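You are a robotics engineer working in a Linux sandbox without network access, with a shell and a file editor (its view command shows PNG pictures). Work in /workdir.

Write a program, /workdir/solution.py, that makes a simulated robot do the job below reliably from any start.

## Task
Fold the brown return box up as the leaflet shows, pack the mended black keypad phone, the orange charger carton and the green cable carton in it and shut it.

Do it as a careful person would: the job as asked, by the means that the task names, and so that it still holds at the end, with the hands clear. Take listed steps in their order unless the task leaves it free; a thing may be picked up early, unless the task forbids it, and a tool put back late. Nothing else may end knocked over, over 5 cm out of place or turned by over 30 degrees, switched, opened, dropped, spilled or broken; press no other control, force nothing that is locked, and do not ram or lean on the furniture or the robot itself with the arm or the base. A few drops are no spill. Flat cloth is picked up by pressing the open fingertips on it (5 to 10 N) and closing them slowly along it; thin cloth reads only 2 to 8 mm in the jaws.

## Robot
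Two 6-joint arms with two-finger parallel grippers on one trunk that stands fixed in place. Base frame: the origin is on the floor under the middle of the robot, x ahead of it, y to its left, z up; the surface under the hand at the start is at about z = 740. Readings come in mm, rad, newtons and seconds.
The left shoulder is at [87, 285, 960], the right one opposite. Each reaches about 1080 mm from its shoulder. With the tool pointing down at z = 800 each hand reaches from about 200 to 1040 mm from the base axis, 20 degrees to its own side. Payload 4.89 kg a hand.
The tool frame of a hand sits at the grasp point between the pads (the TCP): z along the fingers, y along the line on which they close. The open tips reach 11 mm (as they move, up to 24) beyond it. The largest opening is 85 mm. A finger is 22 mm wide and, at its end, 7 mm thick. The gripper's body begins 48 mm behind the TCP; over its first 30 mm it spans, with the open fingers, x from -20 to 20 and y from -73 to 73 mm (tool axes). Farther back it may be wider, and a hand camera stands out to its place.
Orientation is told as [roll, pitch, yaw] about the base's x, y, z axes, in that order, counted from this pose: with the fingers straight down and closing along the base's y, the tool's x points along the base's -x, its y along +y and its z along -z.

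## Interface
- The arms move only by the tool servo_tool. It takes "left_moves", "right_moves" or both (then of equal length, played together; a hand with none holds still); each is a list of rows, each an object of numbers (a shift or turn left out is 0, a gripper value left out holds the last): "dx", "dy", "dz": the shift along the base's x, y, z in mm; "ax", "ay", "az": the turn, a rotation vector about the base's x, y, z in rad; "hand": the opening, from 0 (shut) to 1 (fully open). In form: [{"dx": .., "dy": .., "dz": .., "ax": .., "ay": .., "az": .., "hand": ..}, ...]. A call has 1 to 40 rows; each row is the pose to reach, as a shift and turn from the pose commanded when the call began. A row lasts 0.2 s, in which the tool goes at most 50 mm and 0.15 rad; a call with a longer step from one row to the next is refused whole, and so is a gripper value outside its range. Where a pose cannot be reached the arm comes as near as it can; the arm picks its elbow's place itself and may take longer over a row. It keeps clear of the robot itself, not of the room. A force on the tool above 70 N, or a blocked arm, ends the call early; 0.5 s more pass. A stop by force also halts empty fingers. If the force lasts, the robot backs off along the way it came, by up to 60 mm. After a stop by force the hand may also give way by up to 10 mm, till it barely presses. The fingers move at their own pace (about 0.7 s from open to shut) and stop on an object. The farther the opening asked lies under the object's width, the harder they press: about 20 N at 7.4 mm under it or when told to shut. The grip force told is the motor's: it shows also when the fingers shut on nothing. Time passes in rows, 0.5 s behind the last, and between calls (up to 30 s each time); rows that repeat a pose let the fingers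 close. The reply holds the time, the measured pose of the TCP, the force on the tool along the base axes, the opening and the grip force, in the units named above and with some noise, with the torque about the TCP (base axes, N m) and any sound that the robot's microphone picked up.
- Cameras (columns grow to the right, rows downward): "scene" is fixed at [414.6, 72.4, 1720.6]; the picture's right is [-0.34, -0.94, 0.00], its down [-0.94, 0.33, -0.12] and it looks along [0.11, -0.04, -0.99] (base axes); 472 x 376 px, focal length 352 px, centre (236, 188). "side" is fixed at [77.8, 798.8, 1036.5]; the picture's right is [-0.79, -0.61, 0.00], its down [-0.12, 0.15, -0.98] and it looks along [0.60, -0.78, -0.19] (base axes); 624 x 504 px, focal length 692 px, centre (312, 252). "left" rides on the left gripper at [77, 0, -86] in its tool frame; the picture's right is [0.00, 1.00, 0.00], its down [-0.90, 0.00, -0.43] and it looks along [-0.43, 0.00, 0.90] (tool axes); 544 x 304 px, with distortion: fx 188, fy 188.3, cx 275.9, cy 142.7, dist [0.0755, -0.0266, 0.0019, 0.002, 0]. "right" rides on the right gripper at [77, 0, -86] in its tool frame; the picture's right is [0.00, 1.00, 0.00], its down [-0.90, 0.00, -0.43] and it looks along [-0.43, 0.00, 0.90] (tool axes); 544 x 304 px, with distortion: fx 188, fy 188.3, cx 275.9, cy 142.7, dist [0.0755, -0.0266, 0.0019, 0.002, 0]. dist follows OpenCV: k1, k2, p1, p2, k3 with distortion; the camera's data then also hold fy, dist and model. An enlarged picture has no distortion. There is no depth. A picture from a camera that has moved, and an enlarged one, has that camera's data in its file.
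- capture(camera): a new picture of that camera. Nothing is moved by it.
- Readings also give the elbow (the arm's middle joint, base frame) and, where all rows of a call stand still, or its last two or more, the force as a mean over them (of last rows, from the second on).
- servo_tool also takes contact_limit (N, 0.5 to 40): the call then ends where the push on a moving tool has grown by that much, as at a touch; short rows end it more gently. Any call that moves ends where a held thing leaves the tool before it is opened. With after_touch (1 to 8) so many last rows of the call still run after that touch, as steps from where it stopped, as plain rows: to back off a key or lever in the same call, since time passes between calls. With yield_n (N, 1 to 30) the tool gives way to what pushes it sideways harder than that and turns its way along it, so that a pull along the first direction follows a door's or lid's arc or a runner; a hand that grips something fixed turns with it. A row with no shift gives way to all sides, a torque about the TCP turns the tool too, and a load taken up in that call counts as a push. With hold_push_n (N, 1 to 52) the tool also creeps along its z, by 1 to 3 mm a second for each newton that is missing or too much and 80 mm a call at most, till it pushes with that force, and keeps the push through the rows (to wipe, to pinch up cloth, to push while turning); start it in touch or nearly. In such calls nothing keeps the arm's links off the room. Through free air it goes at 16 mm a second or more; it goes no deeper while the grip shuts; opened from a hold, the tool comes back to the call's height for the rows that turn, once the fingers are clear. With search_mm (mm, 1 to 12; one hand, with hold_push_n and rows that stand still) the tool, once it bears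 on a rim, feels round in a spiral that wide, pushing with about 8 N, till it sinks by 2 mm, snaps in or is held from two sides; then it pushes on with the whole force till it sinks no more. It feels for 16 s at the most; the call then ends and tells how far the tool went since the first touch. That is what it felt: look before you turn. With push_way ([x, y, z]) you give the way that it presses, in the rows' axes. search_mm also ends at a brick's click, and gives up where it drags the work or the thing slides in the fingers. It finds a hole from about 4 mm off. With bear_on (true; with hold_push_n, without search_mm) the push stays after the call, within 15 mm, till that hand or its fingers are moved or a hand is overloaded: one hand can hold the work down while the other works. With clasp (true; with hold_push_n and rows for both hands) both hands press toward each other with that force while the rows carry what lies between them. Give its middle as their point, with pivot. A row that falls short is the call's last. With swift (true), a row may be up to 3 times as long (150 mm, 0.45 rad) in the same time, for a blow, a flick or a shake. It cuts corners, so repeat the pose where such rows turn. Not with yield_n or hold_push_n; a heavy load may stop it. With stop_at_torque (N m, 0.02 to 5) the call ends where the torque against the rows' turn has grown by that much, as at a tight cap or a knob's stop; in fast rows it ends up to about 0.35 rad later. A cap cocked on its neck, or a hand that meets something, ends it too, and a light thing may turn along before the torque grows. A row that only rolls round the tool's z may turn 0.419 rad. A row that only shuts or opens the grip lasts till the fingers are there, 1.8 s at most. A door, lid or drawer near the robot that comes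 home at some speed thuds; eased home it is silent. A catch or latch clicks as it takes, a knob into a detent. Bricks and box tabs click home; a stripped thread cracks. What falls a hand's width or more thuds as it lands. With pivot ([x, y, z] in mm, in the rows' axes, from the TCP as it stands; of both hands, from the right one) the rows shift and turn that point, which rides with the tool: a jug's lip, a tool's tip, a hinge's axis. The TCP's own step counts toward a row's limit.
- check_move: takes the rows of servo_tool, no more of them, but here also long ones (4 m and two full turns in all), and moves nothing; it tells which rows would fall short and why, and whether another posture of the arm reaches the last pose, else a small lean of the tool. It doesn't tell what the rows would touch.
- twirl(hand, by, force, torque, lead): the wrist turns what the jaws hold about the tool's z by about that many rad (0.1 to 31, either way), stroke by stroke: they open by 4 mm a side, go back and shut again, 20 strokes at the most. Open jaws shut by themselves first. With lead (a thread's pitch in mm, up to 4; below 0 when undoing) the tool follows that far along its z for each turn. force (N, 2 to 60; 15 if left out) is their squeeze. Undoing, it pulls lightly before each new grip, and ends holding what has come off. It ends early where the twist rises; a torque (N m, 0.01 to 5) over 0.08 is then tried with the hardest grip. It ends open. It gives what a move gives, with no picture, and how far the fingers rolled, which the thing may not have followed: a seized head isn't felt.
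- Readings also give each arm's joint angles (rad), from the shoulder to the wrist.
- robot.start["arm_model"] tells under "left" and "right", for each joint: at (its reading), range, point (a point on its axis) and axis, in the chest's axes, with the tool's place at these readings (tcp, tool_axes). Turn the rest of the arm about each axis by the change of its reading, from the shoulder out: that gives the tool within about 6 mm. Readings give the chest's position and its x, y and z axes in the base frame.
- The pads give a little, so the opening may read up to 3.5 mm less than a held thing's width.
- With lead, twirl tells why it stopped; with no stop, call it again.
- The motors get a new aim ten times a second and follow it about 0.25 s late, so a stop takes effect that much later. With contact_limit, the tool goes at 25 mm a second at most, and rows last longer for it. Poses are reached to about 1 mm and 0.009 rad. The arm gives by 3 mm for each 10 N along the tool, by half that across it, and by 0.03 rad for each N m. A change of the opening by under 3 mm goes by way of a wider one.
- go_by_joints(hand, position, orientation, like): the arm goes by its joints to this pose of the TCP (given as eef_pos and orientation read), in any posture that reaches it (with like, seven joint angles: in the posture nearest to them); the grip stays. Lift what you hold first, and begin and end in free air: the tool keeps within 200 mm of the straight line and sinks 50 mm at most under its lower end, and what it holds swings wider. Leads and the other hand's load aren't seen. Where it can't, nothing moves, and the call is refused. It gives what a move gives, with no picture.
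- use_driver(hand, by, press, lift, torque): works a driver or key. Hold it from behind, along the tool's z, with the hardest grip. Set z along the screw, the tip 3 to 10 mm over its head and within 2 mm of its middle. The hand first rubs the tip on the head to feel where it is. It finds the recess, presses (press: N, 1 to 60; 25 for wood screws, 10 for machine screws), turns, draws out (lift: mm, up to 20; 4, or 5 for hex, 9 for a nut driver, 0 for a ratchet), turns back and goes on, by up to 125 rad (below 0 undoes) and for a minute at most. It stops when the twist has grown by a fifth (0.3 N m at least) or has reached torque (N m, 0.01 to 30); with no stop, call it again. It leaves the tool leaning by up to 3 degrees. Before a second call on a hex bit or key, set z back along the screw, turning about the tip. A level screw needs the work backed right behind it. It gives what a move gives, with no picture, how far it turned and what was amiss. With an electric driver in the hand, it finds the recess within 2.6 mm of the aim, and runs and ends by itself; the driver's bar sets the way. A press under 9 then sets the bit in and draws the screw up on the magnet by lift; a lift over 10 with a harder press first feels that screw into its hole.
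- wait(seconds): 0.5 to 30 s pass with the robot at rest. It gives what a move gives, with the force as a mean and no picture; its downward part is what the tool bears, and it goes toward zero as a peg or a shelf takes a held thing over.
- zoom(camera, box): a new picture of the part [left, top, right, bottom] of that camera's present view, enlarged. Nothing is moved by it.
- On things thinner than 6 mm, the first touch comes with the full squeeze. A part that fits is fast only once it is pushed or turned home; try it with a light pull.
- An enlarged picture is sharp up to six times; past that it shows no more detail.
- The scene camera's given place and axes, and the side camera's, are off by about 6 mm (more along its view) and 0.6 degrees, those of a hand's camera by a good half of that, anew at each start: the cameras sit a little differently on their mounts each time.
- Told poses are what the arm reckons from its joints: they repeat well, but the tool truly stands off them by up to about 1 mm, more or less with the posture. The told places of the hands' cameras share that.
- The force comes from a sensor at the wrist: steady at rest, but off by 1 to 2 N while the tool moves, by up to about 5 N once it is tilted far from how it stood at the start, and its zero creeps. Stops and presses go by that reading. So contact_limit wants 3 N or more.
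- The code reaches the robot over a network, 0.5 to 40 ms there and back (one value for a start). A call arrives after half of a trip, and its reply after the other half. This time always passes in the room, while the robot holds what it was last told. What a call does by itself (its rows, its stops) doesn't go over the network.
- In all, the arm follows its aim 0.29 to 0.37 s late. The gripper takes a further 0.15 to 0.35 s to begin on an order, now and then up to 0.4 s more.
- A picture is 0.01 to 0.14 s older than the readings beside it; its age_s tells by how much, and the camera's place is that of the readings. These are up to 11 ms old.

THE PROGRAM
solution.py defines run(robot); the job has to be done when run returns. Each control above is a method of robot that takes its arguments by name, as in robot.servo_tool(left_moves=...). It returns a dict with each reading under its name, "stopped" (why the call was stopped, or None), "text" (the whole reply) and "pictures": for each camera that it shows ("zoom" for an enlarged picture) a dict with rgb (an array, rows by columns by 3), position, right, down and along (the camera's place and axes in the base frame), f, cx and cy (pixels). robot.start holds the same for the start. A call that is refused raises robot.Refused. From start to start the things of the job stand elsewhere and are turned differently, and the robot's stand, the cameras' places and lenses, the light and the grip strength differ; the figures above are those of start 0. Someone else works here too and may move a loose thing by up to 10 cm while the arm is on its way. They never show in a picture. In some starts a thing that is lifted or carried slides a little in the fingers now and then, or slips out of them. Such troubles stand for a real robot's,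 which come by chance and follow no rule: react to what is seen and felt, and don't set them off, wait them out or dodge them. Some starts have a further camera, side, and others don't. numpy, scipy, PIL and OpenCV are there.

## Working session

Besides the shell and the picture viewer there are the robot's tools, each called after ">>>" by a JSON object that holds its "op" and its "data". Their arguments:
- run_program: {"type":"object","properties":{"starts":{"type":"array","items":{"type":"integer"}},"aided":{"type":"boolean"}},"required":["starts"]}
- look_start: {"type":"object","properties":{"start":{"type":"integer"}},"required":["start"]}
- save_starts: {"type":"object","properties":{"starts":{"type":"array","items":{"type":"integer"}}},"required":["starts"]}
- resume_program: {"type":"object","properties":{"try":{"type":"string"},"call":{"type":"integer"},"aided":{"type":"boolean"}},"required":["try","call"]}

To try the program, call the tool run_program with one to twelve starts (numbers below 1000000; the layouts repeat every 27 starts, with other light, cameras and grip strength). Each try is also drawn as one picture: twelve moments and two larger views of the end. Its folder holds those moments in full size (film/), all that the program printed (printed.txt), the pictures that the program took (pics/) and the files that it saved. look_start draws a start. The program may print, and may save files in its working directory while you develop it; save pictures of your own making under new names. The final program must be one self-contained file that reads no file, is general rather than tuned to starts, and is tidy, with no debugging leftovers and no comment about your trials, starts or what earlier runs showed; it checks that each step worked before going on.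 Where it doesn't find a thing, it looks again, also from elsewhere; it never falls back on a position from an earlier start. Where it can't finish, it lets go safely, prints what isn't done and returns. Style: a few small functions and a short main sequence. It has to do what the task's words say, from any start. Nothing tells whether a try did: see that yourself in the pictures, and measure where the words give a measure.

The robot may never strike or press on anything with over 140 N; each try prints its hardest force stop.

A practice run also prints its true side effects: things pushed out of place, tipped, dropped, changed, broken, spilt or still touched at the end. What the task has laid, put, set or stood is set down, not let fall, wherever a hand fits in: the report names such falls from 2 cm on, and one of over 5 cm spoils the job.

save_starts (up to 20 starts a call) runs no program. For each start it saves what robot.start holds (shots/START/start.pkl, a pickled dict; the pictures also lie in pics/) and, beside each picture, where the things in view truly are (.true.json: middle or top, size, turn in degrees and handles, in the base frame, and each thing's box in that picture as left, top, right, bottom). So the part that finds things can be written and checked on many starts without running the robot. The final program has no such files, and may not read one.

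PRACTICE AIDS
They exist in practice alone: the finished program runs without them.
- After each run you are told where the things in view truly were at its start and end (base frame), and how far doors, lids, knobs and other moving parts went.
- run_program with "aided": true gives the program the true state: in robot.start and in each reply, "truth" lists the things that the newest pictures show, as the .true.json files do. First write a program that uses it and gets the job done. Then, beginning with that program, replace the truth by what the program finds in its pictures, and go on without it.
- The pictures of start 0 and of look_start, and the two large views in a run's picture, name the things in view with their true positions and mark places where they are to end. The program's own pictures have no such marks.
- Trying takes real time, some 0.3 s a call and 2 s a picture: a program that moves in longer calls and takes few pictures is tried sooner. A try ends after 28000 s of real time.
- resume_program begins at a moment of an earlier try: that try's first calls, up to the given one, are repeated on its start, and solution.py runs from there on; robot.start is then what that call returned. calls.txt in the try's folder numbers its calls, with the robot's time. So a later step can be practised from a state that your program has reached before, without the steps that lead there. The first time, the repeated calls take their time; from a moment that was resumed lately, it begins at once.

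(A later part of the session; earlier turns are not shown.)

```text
truly, at the start (base frame, mm): brown return box middle [627.0, 10.0, 741.0], turned -156.0 degrees; mended black keypad phone middle [471.0, -195.0, 748.0], turned -172.0 degrees; brown return box inside top [627.0, 9.0, 743.0], turned -156.0 degrees; orange charger carton middle [565.0, -313.0, 752.0], turned -147.0 degrees; green cable carton middle [684.0, -317.0, 749.0], turned 14.0 degrees; brown return box inner wall middle [571.0, 137.0, 741.0], turned to -0.0 degrees (shut 90.0, open 0.0); brown return box wall top middle [582.0, 113.0, 741.0], turned to -0.0 degrees (shut 90.0, open 0.0); brown return box front wall middle [592.0, 89.0, 741.0], turned to -0.0 degrees (shut 90.0, open 0.0); brown return box left front ear middle [701.0, 139.0, 741.0], turned to -0.0 degrees (shut 90.0, open 0.0); brown return box right front ear middle [482.0, 42.0, 741.0], turned to -0.0 degrees (shut 90.0, open 0.0); brown return box left side middle [737.0, 59.0, 741.0], turned to 0.0 degrees (shut 90.0, open 0.0); brown return box right side middle [516.0, -38.0, 741.0], turned to 0.0 degrees (shut 90.0, open 0.0); green bench cloth middle [724.0, -526.0, 765.0], its own corners [[644.0, -511.0, 755.0], [642.0, -586.0, 745.0], [688.0, -568.0, 767.0], [749.0, -416.0, 741.0]], 22% lying open; yellow polishing cloth middle [503.0, -522.0, 760.0], its own corners [[578.0, -471.0, 741.0], [560.0, -563.0, 743.0], [438.0, -597.0, 741.0], [525.0, -459.0, 750.0]], 24% lying open; brown return box back wall middle [661.0, -68.0, 741.0], turned to -0.0 degrees (shut 90.0, open 0.0); brown return box left back ear middle [770.0, -19.0, 741.0], turned to 0.0 degrees (shut 90.0, open 0.0)
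truly, at the end (base frame, mm): brown return box middle [516.0, 49.0, 742.0], turned -96.0 degrees; mended black keypad phone middle [470.0, -198.0, 748.0], turned -90.0 degrees; brown return box inside top [517.0, 49.0, 743.0], turned -96.0 degrees; orange charger carton middle [565.0, -313.0, 752.0], turned -147.0 degrees; green cable carton middle [684.0, -317.0, 749.0], turned 14.0 degrees; brown return box right back ear middle [586.0, -79.0, 742.0], turned to 0.2 degrees (shut 90.0, open 0.0); brown return box left side middle [529.0, 169.0, 742.0], turned to -0.0 degrees (shut 90.0, open 0.0); brown return box left back ear middle [613.0, 159.0, 742.0], turned to 0.9 degrees (shut 90.0, open 0.0); brown return box right side middle [502.0, -70.0, 742.0], turned to -0.0 degrees (shut 90.0, open 0.0); brown return box back wall middle [600.0, 40.0, 742.0], turned to -0.0 degrees (shut 90.0, open 0.0); brown return box right lid wing middle [670.0, -78.0, 742.0], turned to 0.1 degrees (shut 90.0, open 0.0); brown return box left front ear middle [442.0, 179.0, 742.0], turned to 0.4 degrees (shut 90.0, open 0.0); brown return box left lid wing middle [695.0, 139.0, 742.0], turned to 0.1 degrees (shut 90.0, open 0.0); brown return box right front ear middle [415.0, -60.0, 742.0], turned to 0.1 degrees (shut 90.0, open 0.0); brown return box lid middle [680.0, 31.0, 742.0], turned to 0.0 degrees (shut 90.0, open 0.0); brown return box front wall middle [431.0, 59.0, 742.0], turned to 0.1 degrees (shut 90.0, open 0.0)
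truly, parts that move: brown return box inner wall turns from 90 (shut) to 0 (open) degrees: -0 at the start, -0 to -0 on the way, -0 at the end; brown return box wall top turns from 90 (shut) to 0 (open) degrees: -0 at the start, -0 to -0 on the way, -0 at the end; brown return box front wall turns from 90 (shut) to 0 (open) degrees: -0 at the start, -0 to 0.1 on the way, 0.1 at the end; brown return box left front ear turns from 90 (shut) to 0 (open) degrees: -0 at the start, -0 to 0.4 on the way, 0.4 at the end; brown return box right front ear turns from 90 (shut) to 0 (open) degrees: -0 at the start, -0 to 0.1 on the way, 0.1 at the end; brown return box left side turns from 90 (shut) to 0 (open) degrees: 0 at the start, -0.1 to 0.2 on the way, -0 at the end; brown return box right side turns from 90 (shut) to 0 (open) degrees: 0 at the start, -0.1 to 0 on the way, -0 at the end; brown return box back wall turns from 90 (shut) to 0 (open) degrees: -0 at the start, -0 to -0 on the way, -0 at the end
the blank isn't laid out; not done: fold the right side, fold the left side, fold the left ears, fold the right ears, fold the front wall, set the tray straight, lift the lid's flap, fold the back wall, fold the left wing, fold the right wing, fold the lid's flap, pack the phone, pack the charger carton, pack the cable carton, shut the lid

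start 100: the program ran to its end; ended at 477 s after 285 calls; force stops 0; side effects: none; picture: runs/066_start100/film.png
truly, at the start (base frame, mm): brown return box middle [334.0, 181.0, 741.0], turned -86.0 degrees; mended black keypad phone middle [463.0, -78.0, 748.0], turned -87.0 degrees; brown return box inside top [336.0, 181.0, 743.0], turned -86.0 degrees; orange charger carton middle [356.0, -49.0, 752.0], turned -34.0 degrees; green cable carton middle [575.0, -94.0, 749.0], turned 37.0 degrees; green bench cloth middle [524.0, -326.0, 765.0], its own corners [[444.0, -311.0, 755.0], [441.0, -386.0, 745.0], [488.0, -369.0, 767.0], [549.0, -216.0, 741.0]], 22% lying open; brown return box left lid wing middle [493.0, 303.0, 741.0], turned to 0.0 degrees (shut 90.0, open 0.0); brown return box left back ear middle [409.0, 307.0, 741.0], turned to 0.0 degrees (shut 90.0, open 0.0); brown return box lid flap middle [574.0, 200.0, 741.0], turned to 0.0 degrees (shut 90.0, open 0.0); brown return box lid middle [499.0, 194.0, 741.0], turned to -0.0 degrees (shut 90.0, open 0.0); brown return box back wall middle [419.0, 188.0, 741.0], turned to -0.0 degrees (shut 90.0, open 0.0); brown return box left side middle [325.0, 301.0, 741.0], turned to 0.0 degrees (shut 90.0, open 0.0); small white spray middle [468.0, -505.0, 798.0], turned -90.0 degrees; box folding leaflet middle [799.0, 136.0, 873.0], turned -90.0 degrees; brown return box right lid wing middle [510.0, 85.0, 741.0], turned to 0.0 degrees (shut 90.0, open 0.0); teal port panel middle [507.0, 687.0, 760.0], turned -90.0 degrees
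truly, at the end (base frame, mm): brown return box middle [391.0, 221.0, 741.0], turned -88.0 degrees; mended black keypad phone middle [415.0, 252.0, 751.0], turned 2.0 degrees; brown return box inside top [393.0, 221.0, 743.0], turned -88.0 degrees; orange charger carton middle [394.0, 171.0, 755.0], turned -88.0 degrees; green cable carton middle [368.0, 244.0, 752.0], turned 2.0 degrees; brown return box left lid wing middle [392.0, 313.0, 772.0], turned to 91.8 degrees (shut 90.0, open 0.0); brown return box right lid wing middle [399.0, 129.0, 772.0], turned to 90.6 degrees (shut 90.0, open 0.0); brown return box left side middle [387.0, 317.0, 765.0], turned to 90.5 degrees (shut 90.0, open 0.0); brown return box right side middle [395.0, 125.0, 765.0], turned to 90.4 degrees (shut 90.0, open 0.0); brown return box lid middle [398.0, 221.0, 789.0], turned to 92.1 degrees (shut 90.0, open 0.0); brown return box left back ear middle [447.0, 293.0, 765.0], turned to 89.4 degrees (shut 90.0, open 0.0); brown return box right front ear middle [335.0, 152.0, 765.0], turned to 89.6 degrees (shut 90.0, open 0.0); brown return box right back ear middle [452.0, 154.0, 765.0], turned to 89.4 degrees (shut 90.0, open 0.0); brown return box left front ear middle [330.0, 286.0, 765.0], turned to 89.6 degrees (shut 90.0, open 0.0); brown return box wall top middle [332.0, 219.0, 789.0], turned to 86.6 degrees (shut 90.0, open 0.0); brown return box lid flap middle [341.0, 219.0, 771.0], turned to 87.4 degrees (shut 90.0, open 0.0)
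truly, parts that move: brown return box left lid wing turns from 90 (shut) to 0 (open) degrees: 0 at the start, 0 to 161.3 on the way, 91.8 at the end; brown return box left back ear turns from 90 (shut) to 0 (open) degrees: 0 at the start, -74 to 170 on the way, 89.4 at the end; brown return box lid flap turns from 90 (shut) to 0 (open) degrees: 0 at the start, 0 to 119.1 on the way, 87.4 at the end; brown return box lid turns from 90 (shut) to 0 (open) degrees: -0 at the start, -0.2 to 92.1 on the way, 92.1 at the end; brown return box back wall turns from 90 (shut) to 0 (open) degrees: -0 at the start, -0.1 to 90.5 on the way, 87.2 at the end; brown return box left side turns from 90 (shut) to 0 (open) degrees: 0 at the start, 0 to 159.5 on the way, 90.5 at the end; brown return box right lid wing turns from 90 (shut) to 0 (open) degrees: 0 at the start, 0 to 159.1 on the way, 90.6 at the end; brown return box right back ear turns from 90 (shut) to 0 (open) degrees: 0 at the start, -70.5 to 172 on the way, 89.4 at the end
the box is folded, packed and shut
```

```bash
cd /workdir && ls && wc -l src/*.py && cat src/4scene.py
```

```text
__pycache__
dev
dry.py
dry2.py
geo.py
last.sh
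mk.sh
mkdev.sh
mkfinal.sh
mont.py
pics
rect.py
rep.py
runs
shots
show.sh
solution.py
src
start0
step.sh
tidy.sh
  166 src/1core.py
   66 src/2model.py
  216 src/3see.py
   94 src/4scene.py
  140 src/5goods.py
  255 src/6fold.py
   52 src/7main.py
   91 src/dbg.py
 1080 total


# ---------------------------------------------------------------- what is known of the room
# A station is where the left hand takes a picture: x, y, z, yaw and lean. The right hand mirrors it.

WIDE = [(0, 240, 380, -90, -8), (0, 110, 380, -90, 0)]
CLOSE = [(0, 100, 170, -90, 0), (-20, 125, 200, 0, 0), (-30, 150, 200, 60, 0)]


class Scene:
    """Looks at the table, and keeps what was last seen of it, of the box and its creases, and of the goods."""

    def __init__(self, robot):
        self.arms, self.cameras = Arms(robot), {hand: Camera() for hand in SIDE}
        self.box, self.folds, self.goods, self.views = None, {}, {}, []
        self.corners, self.leaflet = None, None

    def pictures(self, *hands):
        self.arms.wait(0.5)
        shots = {hand: self.arms.robot.capture(camera=hand)["pictures"][hand] for hand in hands}
        return [View(shot, self.cameras[hand], self.arms.pose(hand)[2]) for hand, shot in shots.items()]

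    def visit(self, spot, stations):
        """The views from these stations over a spot of the table."""
        views, frame = [], Frame(*spot[:2])
        self.arms.rise()
        for x, y, z, yaw, lean in stations:
            self.arms.both(lambda s: [frame.pose((x, y * s, z), yaw * s, (0, lean * s), OPEN)])
            views += self.pictures(*SIDE)
        return views

    def survey(self):
        """Finds the flat blank, learns the cameras' errors from it and maps the table."""
        for x in (530, 450, 580):
            wide = self.visit((x, 30), WIDE)
            self.box = search_box(wide, {}, range(-180, 180, 4))
            close = self.visit(self.box.world(MIDDLE), CLOSE)
            found = calibrate(close, self.cameras.values(), self.box) and fit_box(close, self.box, {})
            if found:
                self.box = found[0]
                self.map_table(wide)
                return self.find_goods(GOODS, wide)
        raise Failed("the flat box isn't to be seen")

    def map_table(self, views):
        """Finds the table's edges, where long rows and columns of it end, and the part that the leaflet hides."""
        (table, bare), blank = chart(views, "table", "bare"), footprint(panels(self.box, {}))
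        x, y = MAP[(bare | blank).sum(1) > 100, 0, 0], MAP[0, (bare | blank).sum(0) > 100, 1]
        require(len(x) and len(y), "the table isn't to be seen")
        self.corners = vec(x[0], y[0]), vec(MAP[bare.sum(1) > 20, 0, 0][-1], y[-1])
        hidden = cells_between(*self.corners) & ~solid(table) & ~grown(blank, 3)
        self.leaflet = footprint([MAP[hidden & grown(largest(grown(hidden, -9)), 13)]])

    def area(self):
        """Where goods may lie; they can reach over onto the table to the right."""
        return cells_between(self.corners[0] - (-6, 70), self.corners[1] - 6) & ~grown(self.leaflet, 2)

    def find_goods(self, goods, views=None):
        for x in (self.corners[0][0] + 250, 450, 580):
            views = views or self.visit((max(x, 450), 30), WIDE)
            found = {good: find_good(views, good, self.area(), self.box) for good in goods}
            self.goods.update(found)
            goods, views = [good for good in goods if not found[good]], None
            if not goods:
                return
        raise Failed(f"the {goods[0].name} isn't to be seen")

    def look(self, creases=(), x=MIDDLE[0]):
        """Finds the box anew and measures the creases named; `creases` tells the angles that are expected."""
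        for station in CLOSE + WIDE:
            self.views = self.visit(self.box.world((x, 0, 0)), [station])
            found = find_box(self.views, self.box, self.folds, dict(creases))
            if found:
                self.box, self.folds = found
                return
        raise Failed("the box isn't to be seen")

    def off_leaflet(self, box):
        """The frame, brought toward the robot till the blank and the fingers at its sides clear the leaflet."""
        near = grown(self.leaflet, 4)
        while (footprint(carried(box)) & near).any():
            box = Frame(box.origin[0] - CELL, box.origin[1], box.yaw)
        return box

    def work_place(self, before=195, behind=0):
        """Where the box is folded: within easy reach, with so much table before its middle and room behind its flap."""
        front, y = self.corners[0][0], min(self.corners[1][1] - 185, 220)
        x = np.clip(430, front + before, front + 230)
        return Frame(self.off_leaflet(Frame(x + behind, y)).origin[0] - behind, y)


def carried(box):
    """The flat blank with the fingers that carry it."""
    return panels(box, {}) + [box.world(prism(strip(20, 56, 172), 0))]
```

```bash
cd /workdir && cat src/5goods.py && cat src/7main.py
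```

```text
# ---------------------------------------------------------------- moving the goods, with the right hand

def span(good):
    return good.length if good.twist else good.width


def gripping(good, place, up, gap):
    """The pose of the hand that holds the good so far above this place."""
    ahead, low = good.grip
    hand = Frame(*place.origin[:2], place.yaw + good.twist, place.origin[2])
    return *hand.pose((ahead, 0, low + up), gap=span(good))[:2], min(gap, OPEN)


def hover(scene, good):
    """Goes over the good, and follows it till a picture shows it right under the hand. Returns its place."""
    for _ in range(5):
        place = scene.goods[good]
        place = Frame(*place.origin[:2], wrapped(place.yaw + good.twist, 180) - good.twist)
        scene.arms.move(left=[scene.work_place().pose((0, 260, 200), -90, gap=OPEN)], right=[gripping(good, place, 85, OPEN)])
        nearby = cells_between(place.origin[:2] - 170, place.origin[:2] + 170)
        found = scene.goods[good] = find_good(scene.pictures("right"), good, scene.area() & nearby, scene.box)
        if not found:
            scene.find_goods([good])
        elif found.near(place, 20, 20, 180):
            return Frame(*found.origin[:2], place.yaw + wrapped(found.yaw - place.yaw, 180), found.origin[2])
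    raise Missed(f"the {good.name} isn't where it was seen")


def set_down(arms, good, way):
    """Carries the good through the places, each at its height, and lowers it. Tells whether it came all the way down."""
    at = lambda place, up: gripping(good, place, up, span(good) - 9)
    arms.go("right", at(*way[0]), speed=120)
    arms.go("right", *[at(*point) for point in way[1:]], at(*way[-1]), speed=200)
    arms.go("right", at(way[-1][0], -2), touch=4)
    log(arms, way[-1][0], 'set down', 'right')
    return arms.pose("right")[0][2] < at(way[-1][0], 8)[0][2]


def move_good(scene, good, *way):
    """Picks the good up and sets it down at the end of the way, or puts it back if there is no room."""
    arms, place = scene.arms, hover(scene, good)
    wide = span(good) + 16
    arms.go("right", gripping(good, place, 32, wide))
    require(not arms.go("right", gripping(good, place, 0, wide), touch=6), f"the fingers have no room at the {good.name}")
    arms.go("right", gripping(good, place, 0, span(good) - 9))
    log(arms, place, 'gripped', 'right')
    held = abs(arms.pose("right")[2] - span(good)) < 5
    way = [(place, 85 if scene.folds and scene.box.local(place.origin)[1] > -170 else 32), *way]  # over the lid, or beside it
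    arrived = held and set_down(arms, good, way)
    if held and not arrived:
        set_down(arms, good, way[::-1])
    arms.go("right", arms.shifted("right", 0, span(good) + 6 if arrived else min(wide, OPEN)))
    require(arrived, f"the {good.name} found no room" if held else f"the {good.name} wasn't gripped")
    scene.goods[good] = way[-1][0]


def park(scene, good, zone):
    """Sets the good on the nearest free spot outside the zone."""
    others = footprint([place.world(body(other)) for other, place in scene.goods.items() if other != good])
    taken = ~cells_between(scene.corners[0] + (25, -10), scene.corners[1]) | grown(scene.leaflet, 8) | grown(others, 4)
    distance = np.linalg.norm(MAP - scene.goods[good].origin, axis=2) / 1000
    goal = search(1 - distance - 100 * (taken | grown(zone, 3)), -20.0 * taken,
                  lambda frame: [frame.world(body(good))], vec(-45, 0, 45) - good.twist)
    move_good(scene, good, (goal, 32))
    scene.arms.rise()


def pack(scene, good):
    x, y, yaw = good.spot
    at = lambda y: Frame(*scene.box.world((x, y, 0))[:2], scene.box.yaw + yaw, TABLE + CARD)
    move_good(scene, good, (at(-175), 56), (at(y), 56))


def in_box(scene, good):
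    """Whether the last look showed the good's colour on the box's floor."""
    inside = footprint([scene.box.world(prism(strip(-FLOOR_X + 10, FLOOR_X - 6, FLOOR_Y - 3), 0))])
    seen = np.sum(chart(scene.views, good.colour, height=good.height + CARD)[0] & inside) * CELL ** 2
    log_seen(good, seen / (good.length * good.width))
    return seen > 0.1 * good.length * good.width


# ---------------------------------------------------------------- laying the blank out

def way_to(scene, goal):
    """Frames from the blank's place to the goal in small steps, turning about its middle."""
    start, end, yaw = scene.box.world(MIDDLE), goal.world(MIDDLE), wrapped(scene.box.yaw)
    count = int(max(np.linalg.norm(end - start) / 25, abs(yaw) / 6)) + 2
    return [scene.off_leaflet(blank_at(start + t * (end - start), yaw * (1 - t))) for t in np.linspace(0, 1, count)]


def carry_blank(scene, way, flip):
    """Takes the flat blank between both hands by the edges of its sides, and moves it along the way."""
    arms, box = scene.arms, scene.box

    def at(frame, s, clear, z):
        point = (38, flip * s * (FLOOR_Y + WALL + clear), z)
        lean = np.clip((335 - frame.world(point)[0]) / 5, 0, 10) * frame.axes[0, :2]  # keeps a near arm off the trunk
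        return frame.pose(point, 90 - 90 * flip, lean, touch=(0, -7 * flip * s))

    def aside(frame, s):
        return vec(at(frame, s, 0, 0)[0][0], frame.world(MIDDLE)[1] + 140 * s, TABLE + 160), DOWN, 0
    arms.both(lambda s: [aside(box, s)])
    arms.both(lambda s: [at(box, s, 10, 80)])
    arms.both(lambda s: [at(box, s, 10, 6)])
    arms.both(lambda s: [at(box, s, 10, -0.5)], speed=6)
    arms.both(lambda s: [at(box, s, -4.5, -0.5)], speed=25)
    log(arms, box, 'squeezed', 'left', 'right')
    require(flip * (arms.force("left") - arms.force("right")) @ box.axes[:, 1] > 3, "the blank isn't between the hands")
    arms.both(lambda s: [at(frame, s, -4.5, 3) for frame in [box, box, *way, way[-1], way[-1]]] + [at(way[-1], s, -4.5, 0.5)], speed=150)
    log(arms, way[-1], 'carried', 'left', 'right')
    arms.both(lambda s: [at(way[-1], s, clear, z) for clear, z in ((8, 1), (8, 1), (12, 30), (12, 100))])
    arms.both(lambda s: [aside(way[-1], s)])
    scene.box = way[-1]


def lay_out(scene):
    """Brings the blank to the work place with its front wall toward the robot, after moving goods out of its way."""
    goal = scene.work_place()
    for _ in range(10):
        way = way_to(scene, goal)
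        zone = footprint([solid for frame in [scene.box, *way] for solid in carried(frame)])
        zone = grown(zone, 4) | footprint([goal.world(prism(strip(-190, 295, 178), 0))])
        blocking = [good for good in GOODS if (footprint([scene.goods[good].world(body(good))]) & zone).any()]
        try:
            if blocking:
                park(scene, blocking[0], zone)
                continue
            if scene.box.near(goal, 12, 4):
                return
            if -110 < way[0].yaw < 85:
                carry_blank(scene, way, 1)
            else:  # too far for the wrists: the hands take it the other way round for a first part
                carry_blank(scene, [frame for frame in way if not -98 < frame.yaw < 73], -1)
        except Missed as why:
            print("trouble:", why)
            scene.arms.let_go()
        scene.look()
    raise Failed("the blank isn't laid out")


# ---------------------------------------------------------------- the job

Step = namedtuple("Step", "name action creases x check", defaults=({}, 0, lambda scene: True))
STEPS = [  # creases: the angles that the step leaves; x: where the box is looked at after it
    Step("fold the right side", partial(fold_side, hand="right"), {"right side": 90, "right back ear": -35, "right front ear": -35}),
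    Step("fold the left side", partial(fold_side, hand="left"), {"left side": 90, "left back ear": -35, "left front ear": -35}),
    Step("fold the left ears", partial(fold_ears, hand="left"), {"left side": 90, "left back ear": 90, "left front ear": 90}),
    Step("fold the right ears", partial(fold_ears, hand="right"), {"right side": 90, "right back ear": 90, "right front ear": 90}),
    Step("fold the front wall", fold_front, {"front wall": 90, "wall top": 90, "inner wall": 90}, check=lambda scene: scene.arms.clicks),
    Step("set the tray straight", square_tray, {}, 100),
    Step("lift the lid's flap", lift_lid_flap, {"flap": 25}, 150),
    Step("fold the back wall", raise_back, {"back wall": 11, "flap": 25}, 150),
    Step("fold the left wing", partial(fold_wing, hand="left"), {"left wing": 90}, 150),
    Step("fold the right wing", partial(fold_wing, hand="right"), {"right wing": 90}, 150),
    Step("fold the lid's flap", fold_lid_flap, {"flap": 60}, 120),
    *[Step("pack the " + good.name, partial(pack, good=good), check=partial(in_box, good=good)) for good in GOODS],
    Step("shut the lid", shut_lid, {"back wall": 90, "lid": 90}, check=lambda scene: scene.folds["back wall"] + scene.folds["lid"] > 172),
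]


def do(scene, step):
    """Does a step, and does it again if it went wrong or a look shows that it didn't work."""
    for _ in range(3):
        try:
            step.action(scene)
            smooth = True
        except Missed as why:
            print("trouble:", why)
            smooth = False
        scene.arms.let_go()
        scene.look(step.creases, step.x)
        folded = all(scene.folds[name] > max(angle - 20, angle / 2) for name, angle in step.creases.items() if angle > 0)
        if smooth and folded and step.check(scene):
            return
    raise Failed("I couldn't " + step.name)


def run(robot):
    scene, to_do = Scene(robot), list(STEPS)
    try:
        scene.survey()
        lay_out(scene)
        while to_do:
            do(scene, to_do[0])
            to_do.pop(0)
        print("the box is folded, packed and shut")
    except (Failed, Missed, robot.Refused) as why:
        print(f"{why}; not done:", ", ".join(step.name for step in to_do))
        with suppress(Missed, robot.Refused):
            scene.arms.let_go()
```

```bash
cd /workdir && cat src/1core.py src/2model.py src/3see.py
```

```text
"""Folds the return box as its leaflet shows, packs the phone and the two cartons in it and shuts it.

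Everything is found with the hands' cameras. One hand holds the card down while the shut fingers of the
other fold it, and each step is looked at before the next. Lengths are in mm, angles in degrees.
"""
from collections import namedtuple
from contextlib import suppress
from functools import partial

import cv2
import numpy as np
from scipy.optimize import least_squares
from scipy.spatial.transform import Rotation

SIDE = {"left": 1, "right": -1}
OTHER = {"left": "right", "right": "left"}
DOWN = np.diag([-1.0, 1.0, -1.0])  # the tool's axes at orientation [0, 0, 0]
OPEN = 85.0
TABLE = 740.0


class Missed(Exception):
    """A step went wrong, and may be tried again."""


class Failed(Exception):
    """The job can't be finished."""


def require(condition, otherwise):
    if not condition:
        raise Missed(otherwise)


# ---------------------------------------------------------------- frames and arms

def vec(*xs):
    return np.array(xs, float)


def polar(radius, angle):
    return radius * vec(np.cos(np.radians(angle)), np.sin(np.radians(angle)))


def turn(x=0.0, y=0.0, z=0.0):
    """Rotation matrix of a rotation vector."""
    return Rotation.from_rotvec([x, y, z], degrees=True).as_matrix()


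def wrapped(angle, period=360):
    return (angle + period / 2) % period - period / 2


def tip_reach(gap):
    """How far the fingertips stand beyond the TCP at this opening."""
    return float(np.interp(gap, [0, 20, 40, 60, 85], [24, 24, 22.3, 18.8, 11]))


class Frame:
    """A level frame, on the table unless a height is given."""

    def __init__(self, x, y, yaw=0.0, z=TABLE):
        self.origin, self.yaw, self.axes = vec(x, y, z), yaw, turn(z=yaw)

    def world(self, p):
        return np.asarray(p, float) @ self.axes.T + self.origin

    def local(self, p):
        return (np.asarray(p, float) - self.origin) @ self.axes

    def near(self, other, mm, degrees, period=360):
        return np.linalg.norm((self.origin - other.origin)[:2]) < mm and abs(wrapped(self.yaw - other.yaw, period)) < degrees

    def pose(self, point, yaw=0.0, lean=(0, 0), gap=0.0, touch=(0, 0)):
        """The pose of a hand whose fingertips are at `point`: their middle, or the spot `touch` (x, y) beside it.
        The hand's body leans by so many degrees toward x and y."""
        tilt = turn(-lean[1], lean[0])
        tcp = vec(*point) - tilt @ vec(*touch, -tip_reach(gap))
        return self.world(tcp), self.axes @ tilt @ turn(z=yaw) @ DOWN, gap


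class Arms:
    """Both arms, moved through lists of poses (position, axes, opening)."""

    def __init__(self, robot):
        self.robot, self.state, self.clicks = robot, robot.start, 0
        self.aim = {hand: self.pose(hand) for hand in SIDE}

    def pose(self, hand):
        axes = Rotation.from_euler("xyz", self.state[hand + "_orientation"]).as_matrix() @ DOWN
        return vec(*self.state[hand + "_eef_pos"]), axes, self.state[hand + "_opening"]

    def force(self, hand):
        return vec(*self.state[hand + "_contact_force"])

    def note(self, reply):
        self.state = reply
        self.clicks += reply["text"].partition("heard:")[2].count("click")

    def wait(self, seconds):
        self.note(self.robot.wait(seconds=seconds))

    def steps(self, hand, poses, speed):
        """The way through the poses, cut into rows of 0.2 s at `speed` mm/s."""
        rows, (p, axes, _) = [], self.aim[hand]
        for q, new_axes, gap in poses:
            spin = Rotation.from_matrix(new_axes @ axes.T).as_rotvec()
            n = max(1, int(np.ceil(max(np.linalg.norm(q - p) / (0.2 * speed), np.linalg.norm(spin) / 0.14) - 0.01)))
            rows += [(p + (q - p) * t, Rotation.from_rotvec(spin * t).as_matrix() @ axes, gap) for t in np.arange(1, n + 1) / n]
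            p, axes = q, new_axes
        return rows

    def row(self, hand, pose):
        p, axes, _ = self.aim[hand]
        numbers = [*(pose[0] - p), *Rotation.from_matrix(pose[1] @ axes.T).as_rotvec(), np.clip(pose[2] / OPEN, 0, 1)]
        return dict(zip(("dx", "dy", "dz", "ax", "ay", "az", "hand"), map(float, numbers)))

    def move(self, speed=230.0, touch=None, **ways):
        """Moves the hands named through their poses. With `touch` (N) it ends at a touch and tells if there was one."""
        for hand, poses in ways.items():
            p, axes, gap = self.aim[hand]
            if np.trace(poses[0][1] @ axes.T) < -0.85:  # a half turn has to go by the middle of the wrist's range
                self.go(hand, (p, DOWN, gap))
        rows = {hand: self.steps(hand, poses, speed) for hand, poses in ways.items()}
        count = max(map(len, rows.values()))
        for first in range(0, count, 40):
            call = {"contact_limit": touch} if touch else {}
            for hand, way in rows.items():
                part = [way[i * len(way) // count] for i in range(count)][first:first + 40]
                call[hand + "_moves"] = [self.row(hand, pose) for pose in part]
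                self.aim[hand] = part[-1]
            self.note(self.robot.servo_tool(**call))
            stopped, short = self.state["stopped"], "hand out of reach" in self.state["text"]
            if stopped or short:
                for hand in SIDE if stopped else ways:
                    self.aim[hand] = (*self.pose(hand)[:2], self.aim[hand][2])
                if stopped and "as much as was asked" in stopped:
                    return True
                raise Missed(stopped or "a pose is out of reach")
        return False

    def go(self, hand, *poses, **options):
        return self.move(**{hand: poses}, **options)

    def both(self, way, **options):
        """Moves both hands; `way` gives the poses for the left (1) and the right (-1) one."""
        return self.move(**{hand: way(s) for hand, s in SIDE.items()}, **options)

    def shifted(self, hand, by, gap=None):
        p, axes, old_gap = self.aim[hand]
        return p + by, axes, old_gap if gap is None else gap

    def rise(self, height=110):
        """Takes the hands that are lower straight up to this height over the table."""
        lack = {hand: TABLE + height - self.aim[hand][0][2] for hand in SIDE}
        ways = {hand: [self.shifted(hand, vec(0, 0, mm))] for hand, mm in lack.items() if mm > 5}
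        if ways:
            self.move(150, **ways)

    def let_go(self):
        """Sets down what the right hand may still hold, and takes the hands up."""
        (p, axes, gap), opening = self.aim["right"], self.pose("right")[2]
        if opening > gap + 4:
            self.go("right", (vec(*p[:2], TABLE + 20), axes, gap), touch=4)
            self.go("right", self.shifted("right", 0, opening + 8))
        self.rise()


# ---------------------------------------------------------------- the box and the goods
# The box's frame lies under the middle of its floor; x runs toward the lid, y to the left.

FLOOR_X, FLOOR_Y, WALL, CARD = 61.5, 96.5, 47.0, 3.0
EAR_X, FRONT = 58.2, 98.9  # FRONT: from the front wall's crease to the inner wall's edge
LID, LIP, WING_Y = 113.0, 38.5, 92.0  # LIP: the width of the lid's flap and wings
FLAP_X = FLOOR_X + WALL + LID
MIDDLE = vec(48, 0, 0)  # of the flat blank


def strip(x0, x1, y0, y1=None):
    """The outline of a panel that lies evenly about the x axis."""
    return [(x0, y0), (x1, y1 or y0), (x1, -(y1 or y0)), (x0, -y0)]


PANELS = {  # name: the panel it hangs on, a point of the crease, the crease's axis, the outline
    "floor": (None, (0, 0), (0, 0), strip(-FLOOR_X, FLOOR_X, FLOOR_Y)),
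    "front wall": ("floor", (-FLOOR_X, 0), (0, 1), strip(-FLOOR_X, -108.6, 98.7)),
    "wall top": ("front wall", (-108.6, 0), (0, 1), strip(-108.6, -115.6, 94)),
    "inner wall": ("wall top", (-115.6, 0), (0, 1), strip(-115.6, -160.4, 91)),
    "back wall": ("floor", (FLOOR_X, 0), (0, -1), strip(FLOOR_X, 108.5, FLOOR_Y)),
    "lid": ("back wall", (108.5, 0), (0, -1), strip(108.5, FLAP_X, 92.8)),
    "flap": ("lid", (FLAP_X, 0), (0, -1), strip(FLAP_X, 259.7, 87, 74.5)),
}
LEFT_PANELS = {
    "side": ("floor", (0, FLOOR_Y), (1, 0), [(-58.5, 96.5), (58.5, 96.5), (58.5, 143.7), (-58.5, 143.7)]),
    "back ear": ("{} side", (EAR_X, 0), (0, -1), [(58, 100), (112.7, 100), (112.7, 131), (93, 141.8), (58, 141.8)]),
    "front ear": ("{} side", (-EAR_X, 0), (0, 1), [(-58, 100), (-117.7, 100), (-117.7, 131), (-97.5, 141.8), (-58, 141.8)]),
    "wing": ("lid", (0, WING_Y), (1, 0), [(215, 92), (199, 130.7), (157, 130.7), (131, 116), (120, 105), (115, 92)]),
    "tab": ("inner wall", (0, 0), (0, 0), [(-160, 37), (-163.5, 37), (-163.5, 70), (-160, 70)]),
}
PANELS.update({f"{hand} {name}": (parent.format(hand), vec(1, s) * crease, vec(s, 1) * axis, vec(1, s) * outline)
               for hand, s in SIDE.items() for name, (parent, crease, axis, outline) in LEFT_PANELS.items()})

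# twist: the hand's yaw against the long side; grip: where the fingertips take it (ahead of its middle, and how high);
# spot: its place and yaw in the box, where the fingers have room beside it
Good = namedtuple("Good", "name colour length width height twist grip spot")
GOODS = [Good("phone", "black", 104, 45, 16, 0, (-8, 3), (25, 30, 90)),
         Good("charger carton", "orange", 68, 44, 24, 0, (-13, 11), (1, -50, 0)),
         Good("cable carton", "green", 70, 38, 18, -90, (0, 6), (-23, 25, 90))]


def prism(outline, height):
    return np.array([(x, y, z) for z in (0, height) for x, y in outline], float)


def body(good):
    return prism(strip(-good.length / 2, good.length / 2, good.width / 2), good.height)


def panels(box, folds):
    """The corners of each panel, with the creases at these angles."""
    placed, solids = {None: (box.axes, box.origin)}, []
    for name, (parent, crease, axis, outline) in PANELS.items():
        (axes, shift), hinge = placed[parent], vec(*crease, CARD / 2)
        bend = turn(*vec(*axis) * folds.get(name, 0))
        placed[name] = axes, shift = axes @ bend, axes @ (hinge - bend @ hinge) + shift
        solids.append(prism(outline, CARD) @ axes.T + shift)
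    return solids


def blank_at(middle, yaw):
    """The frame of the blank that has its middle here."""
    return Frame(*(middle - turn(z=yaw) @ MIDDLE)[:2], yaw)


# ---------------------------------------------------------------- seeing

CELL = 3.0  # of the map of the table
MAP = np.stack(np.meshgrid(np.arange(120, 1020, CELL), np.arange(-480, 540, CELL), TABLE, indexing="ij"), -1)[:, :, 0]


def grown(mask, by):
    """The mask grown by so many cells, or shrunk if that is negative."""
    disc = cv2.getStructuringElement(cv2.MORPH_ELLIPSE, (2 * abs(by) + 1,) * 2)
    return (cv2.dilate if by > 0 else cv2.erode)(mask.astype(np.uint8), disc) > 0


def solid(mask):
    """The mask without its thin lines and specks."""
    return grown(grown(mask, -2), 2)


def largest(mask):
    _, labels, stats, _ = cv2.connectedComponentsWithStats(mask.astype(np.uint8))
    return labels == 1 + np.argmax(stats[1:, cv2.CC_STAT_AREA]) if len(stats) > 1 else mask


def cells_between(low, high):
    return ((MAP[..., :2] >= low) & (MAP[..., :2] <= high)).all(2)


def footprint(solids):
    """The cells of the map under these convex bodies."""
    mask = np.zeros(MAP.shape[:2], np.uint8)
    for corners in solids:
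        cv2.fillConvexPoly(mask, cv2.convexHull(np.round((corners - MAP[0, 0])[:, 1::-1] / CELL).astype(np.int32)), 1)
    return mask > 0


class Camera:
    """What is learnt about a hand's camera: the table's colour in it, and how far it sits off its told place."""

    def __init__(self):
        self.tint, self.error = None, np.zeros(6)

    def colours(self, rgb):
        """Warmth, greenness and brightness of each pixel against those of the table, on log scales."""
        r, g, b = np.log(cv2.GaussianBlur(rgb.astype(np.float32), (0, 0), 0.7) + 4).transpose(2, 0, 1)
        colours = np.dstack([r - b, 2 * g - r - b, (r + g + b) / 3])
        lit = colours[(colours[..., 2] > 4.1) & (abs(colours[..., 1] - 0.07) < 0.2)]
        if self.tint is None:  # the table is the bluest of the large areas
            levels = np.arange(-0.8, 0.3, 0.02)
            warmth = next((w for w in levels if np.sum(abs(lit[:, 0] - w) < 0.05) > 0.025 * r.size), -0.35) + 0.04
        else:
            warmth = self.tint[0]
        table = lit[abs(lit[:, 0] - warmth) < 0.12]
        if self.tint is None or len(table) > 0.03 * r.size:
            self.tint = np.median(table, 0)
        return (colours - self.tint).transpose(2, 0, 1)


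class View:
    """A picture from a hand's camera, sorted into colours."""

    def __init__(self, picture, camera, gap):
        self.camera, self.position = camera, vec(*picture["position"])
        self.axes = np.array([picture[way] for way in ("right", "down", "along")])
        self.lens = np.array([[picture["f"], 0, picture["cx"]], [0, picture.get("fy", picture["f"]), picture["cy"]], [0, 0, 1]])
        self.distortion = vec(*picture.get("dist", [0] * 5))
        warm, green, light = camera.colours(picture["rgb"])
        down, right = abs((np.indices(warm.shape).T.clip((self.lens[1, 2], 0)) - self.lens[1::-1, 2]).T / picture["f"])
        fingers = (down > 0.03 + gap / 800 + 0.4 * np.maximum(right - 0.15 - gap / 230, 0)) & ((right > gap / 280) | (down > 0.7))
        plain = abs(green) < 0.25
        table = (abs(warm) < 0.18) & plain & (light > -0.6)
        card = (warm > 0.6) & (warm < 1.0) & plain & (light > -1.1)
        ground = solid(card) | solid(table & (warm < 0.15 + 0.16 * light))
        thing = solid(~(ground | fingers))
        self.masks = {"table": table, "bare": solid(table & (warm + green < 0.17)), "card": card, "ground": ground, "thing": thing,
                      "orange": thing & (warm > 1.05) & (light > -1.1), "green": thing & (green > 0.45) & (light > -1.1),
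                      "black": thing & (light < -0.6) & (warm < 0.55)}

    def project(self, points):
        """Where points of the room appear in a picture of focal length 1 without distortion."""
        error = self.camera.error
        inside = ((points - self.position) @ self.axes.T + error[:3]) @ turn(*error[3:]).T
        return inside[..., :2] / np.maximum(inside[..., 2:], 10)

    def sample(self, points, *names):
        """Whether the picture shows these colours at these points of the room."""
        rays = self.project(points).reshape(-1, 2).clip(-1.6, 1.6)
        pixels = cv2.projectPoints(np.c_[rays, np.ones(len(rays))], np.zeros(3), np.zeros(3), self.lens, self.distortion)[0]
        x, y = np.round(pixels[:, 0]).astype(int).T
        height, width = self.masks["table"].shape
        within = (x >= 0) & (x < width) & (y >= 0) & (y < height) & (abs(rays) < 1.6).all(1)
        return [(within & self.masks[name][y % height, x % width]).reshape(points.shape[:-1]) for name in names]

    def border(self, inner, outer):
        """Points of the picture where two colours meet."""
        y, x = np.nonzero(grown(self.masks[inner], 2) & grown(self.masks[outer], 2))
        pixels = np.c_[x, y][::3].astype(float)
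        return cv2.undistortPoints(pixels[:, None], self.lens, self.distortion)[:, 0] if len(x) else np.zeros((0, 2))

    def outside(self, solids, points):
        """How many pixels the points lie outside the outline of the convex bodies."""
        nearest = np.full(len(points), np.inf)
        for corners in solids:
            flat = self.project(corners)
            hull = flat[cv2.convexHull(flat.astype(np.float32), returnPoints=False)[:, 0]]
            normals = (np.roll(hull, -1, 0) - hull)[:, ::-1] * (1, -1)
            normals /= np.linalg.norm(normals, axis=1, keepdims=True) + 1e-12
            nearest = np.minimum(nearest, (points @ normals.T - (hull * normals).sum(1)).max(1))
        return nearest * self.lens[0, 0]


class Borders:
    """The borders between two colours in some views, to which the outline of a shape is fitted."""

    def __init__(self, views, inner, outer, around, within):
        self.points = [(view, view.border(inner, outer)) for view in views]
        self.points = [(view, points[abs(view.outside(around, points)) < within]) for view, points in self.points]

    def gaps(self, solids):
        return np.concatenate([view.outside(solids, points) for view, points in self.points])

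    def misfit(self, solids, scale=2.0):
        gaps = self.gaps(solids) / scale
        return gaps / np.sqrt(1 + gaps ** 2)

    def share(self, solids):
        """The share of the border near the bodies that lies on their outline."""
        gaps = abs(self.gaps(solids))
        return np.sum(gaps < 2.5) / (np.sum(gaps < 10) + 20)

    def fit(self, shape, guess, doubt):
        """Changes the numbers in `guess` till the bodies that `shape` makes of them match the borders."""
        numbers = guess = vec(*guess)
        for scale in (6, 1.5):
            numbers = least_squares(lambda n: np.r_[self.misfit(shape(n), scale), (n - guess) / doubt], numbers,
                                    x_scale=doubt, ftol=1e-4, max_nfev=25).x
        return numbers


def chart(views, *names, height=0.0):
    """Maps that tell where the views show these colours, so high over the table."""
    return np.any([view.sample(MAP + vec(0, 0, height), *names) for view in views], axis=0)


def search(score, ring_score, shape, yaws):
    """The frame in which the footprint of `shape` covers most of one score, and a ring round it most of the other."""
    centre, found = (150, 170), []
    for yaw in yaws:
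        mask = footprint(shape(Frame(*MAP[centre][:2], yaw)))
        ring = grown(mask, 5) & ~mask
        reach = abs(np.argwhere(ring) - centre).max()
        part = np.s_[centre[0] - reach:centre[0] + reach + 1, centre[1] - reach:centre[1] + reach + 1]
        match = sum(cv2.filter2D(values.astype(np.float32), -1, pattern[part].astype(np.float32), borderType=cv2.BORDER_CONSTANT)
                    for values, pattern in ((score, mask), (ring_score, ring)))
        found.append((match.max(), Frame(*MAP.reshape(-1, 3)[match.argmax(), :2], yaw)))
    return max(found, key=lambda pair: pair[0])[1]


def search_box(views, folds, yaws):
    card, table = 1.0 * chart(views, "card", "table")
    return search(card - table, table - card, lambda frame: panels(frame, folds), yaws)


def fit_box(views, box, folds, creases=()):
    """Fits the box, and the angles of the creases named, to the views. Returns them, or None if it doesn't fit."""
    folds, borders = dict(folds), Borders(views, "card", "table", panels(box, folds), 60)
    box = Frame(*borders.fit(lambda n: panels(Frame(*n), folds), [*box.origin[:2], box.yaw], vec(50, 50, 20)))
    for name in creases:
        cost = lambda angle: np.sum(borders.misfit(panels(box, {**folds, name: angle})) ** 2) + abs(angle - folds[name]) / 8
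        folds[name] = min(range(-45, 106, 3), key=cost)
    loose = [name for name in ("back wall", "lid", "flap", "left wing", "right wing") if name in folds]
    state = lambda n: (Frame(*n[:3]), {**folds, **dict(zip(loose, n[3:]))})
    found = state(borders.fit(lambda n: panels(*state(n)), [*box.origin[:2], box.yaw, *map(folds.get, loose)],
                              vec(50, 50, 20, *[5] * len(loose))))
    log_fit(*found, {*creases, *loose}, borders.share(panels(*found)))
    return found if borders.share(panels(*found)) > 0.85 else None


def find_box(views, box, folds, creases):
    """Fits the box where it was last, with the creases at the angles expected or half of them; or else round the best
    match on the map, which raised panels blur."""
    def guesses():
        yield box, {**folds, **creases}
        yield box, {**folds, **{name: angle / 2 for name, angle in creases.items()}}
        rough = search_box(views, {**folds, **creases}, box.yaw + np.arange(-45, 46, 3))
        for x in (0, -25, 25, -50, 50):
            yield Frame(*rough.world((x, 0, 0))[:2], rough.yaw), {**folds, **creases}
    return next(filter(None, (fit_box(views, *guess, creases) for guess in guesses())), None)


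def calibrate(views, cameras, box):
    """Fits the cameras' errors to views of the flat blank from different sides."""
    def shape(numbers):
        for camera, error in zip(cameras, numbers[3:].reshape(-1, 6)):
            camera.error = error
        return panels(Frame(*numbers[:3]), {})
    doubt = np.r_[50, 50, 20, np.tile([1.5, 1.5, 1.5, 0.15, 0.15, 0.15], len(cameras))]
    borders = Borders(views, "card", "table", panels(box, {}), 24)
    solids = shape(borders.fit(shape, np.r_[box.origin[:2], box.yaw, np.zeros(6 * len(cameras))], doubt))
    log_fit(box, {}, (), borders.share(solids))
    return borders.share(solids) > 0.75


def find_good(views, good, area, box):
    """The frame of a good, if the views show it in that area of the map."""
    foreign = [other.colour for other in GOODS if other.colour not in (good.colour, "black")]
    ground = chart(views, "ground")[0] | chart(views, "ground", height=good.height)[0]
    thing, own, *others = 1.0 * (chart(views, "thing", good.colour, *foreign, height=good.height) & area & ~ground)
    shape = lambda frame: [frame.world(body(good))]
    rough = search(thing + 2 * own - ground - 4 * sum(others), ground - thing, shape, range(-90, 90, 10))
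    z = TABLE + CARD * all(abs(box.local(rough.origin)[:2]) < (FLOOR_X, FLOOR_Y))
    borders = Borders(views, "thing", "ground", shape(rough), 12)
    found = Frame(*borders.fit(lambda n: shape(Frame(*n, z)), [*rough.origin[:2], rough.yaw], vec(10, 10, 10)), z)
    top = footprint(shape(found))
    log_good(good, rough, found, own[top].mean(), thing[top].mean(), borders.share(shape(found)))
    return found if own[top].mean() > 0.06 and thing[top].mean() > 0.4 and borders.share(shape(found)) > 0.35 else None
```

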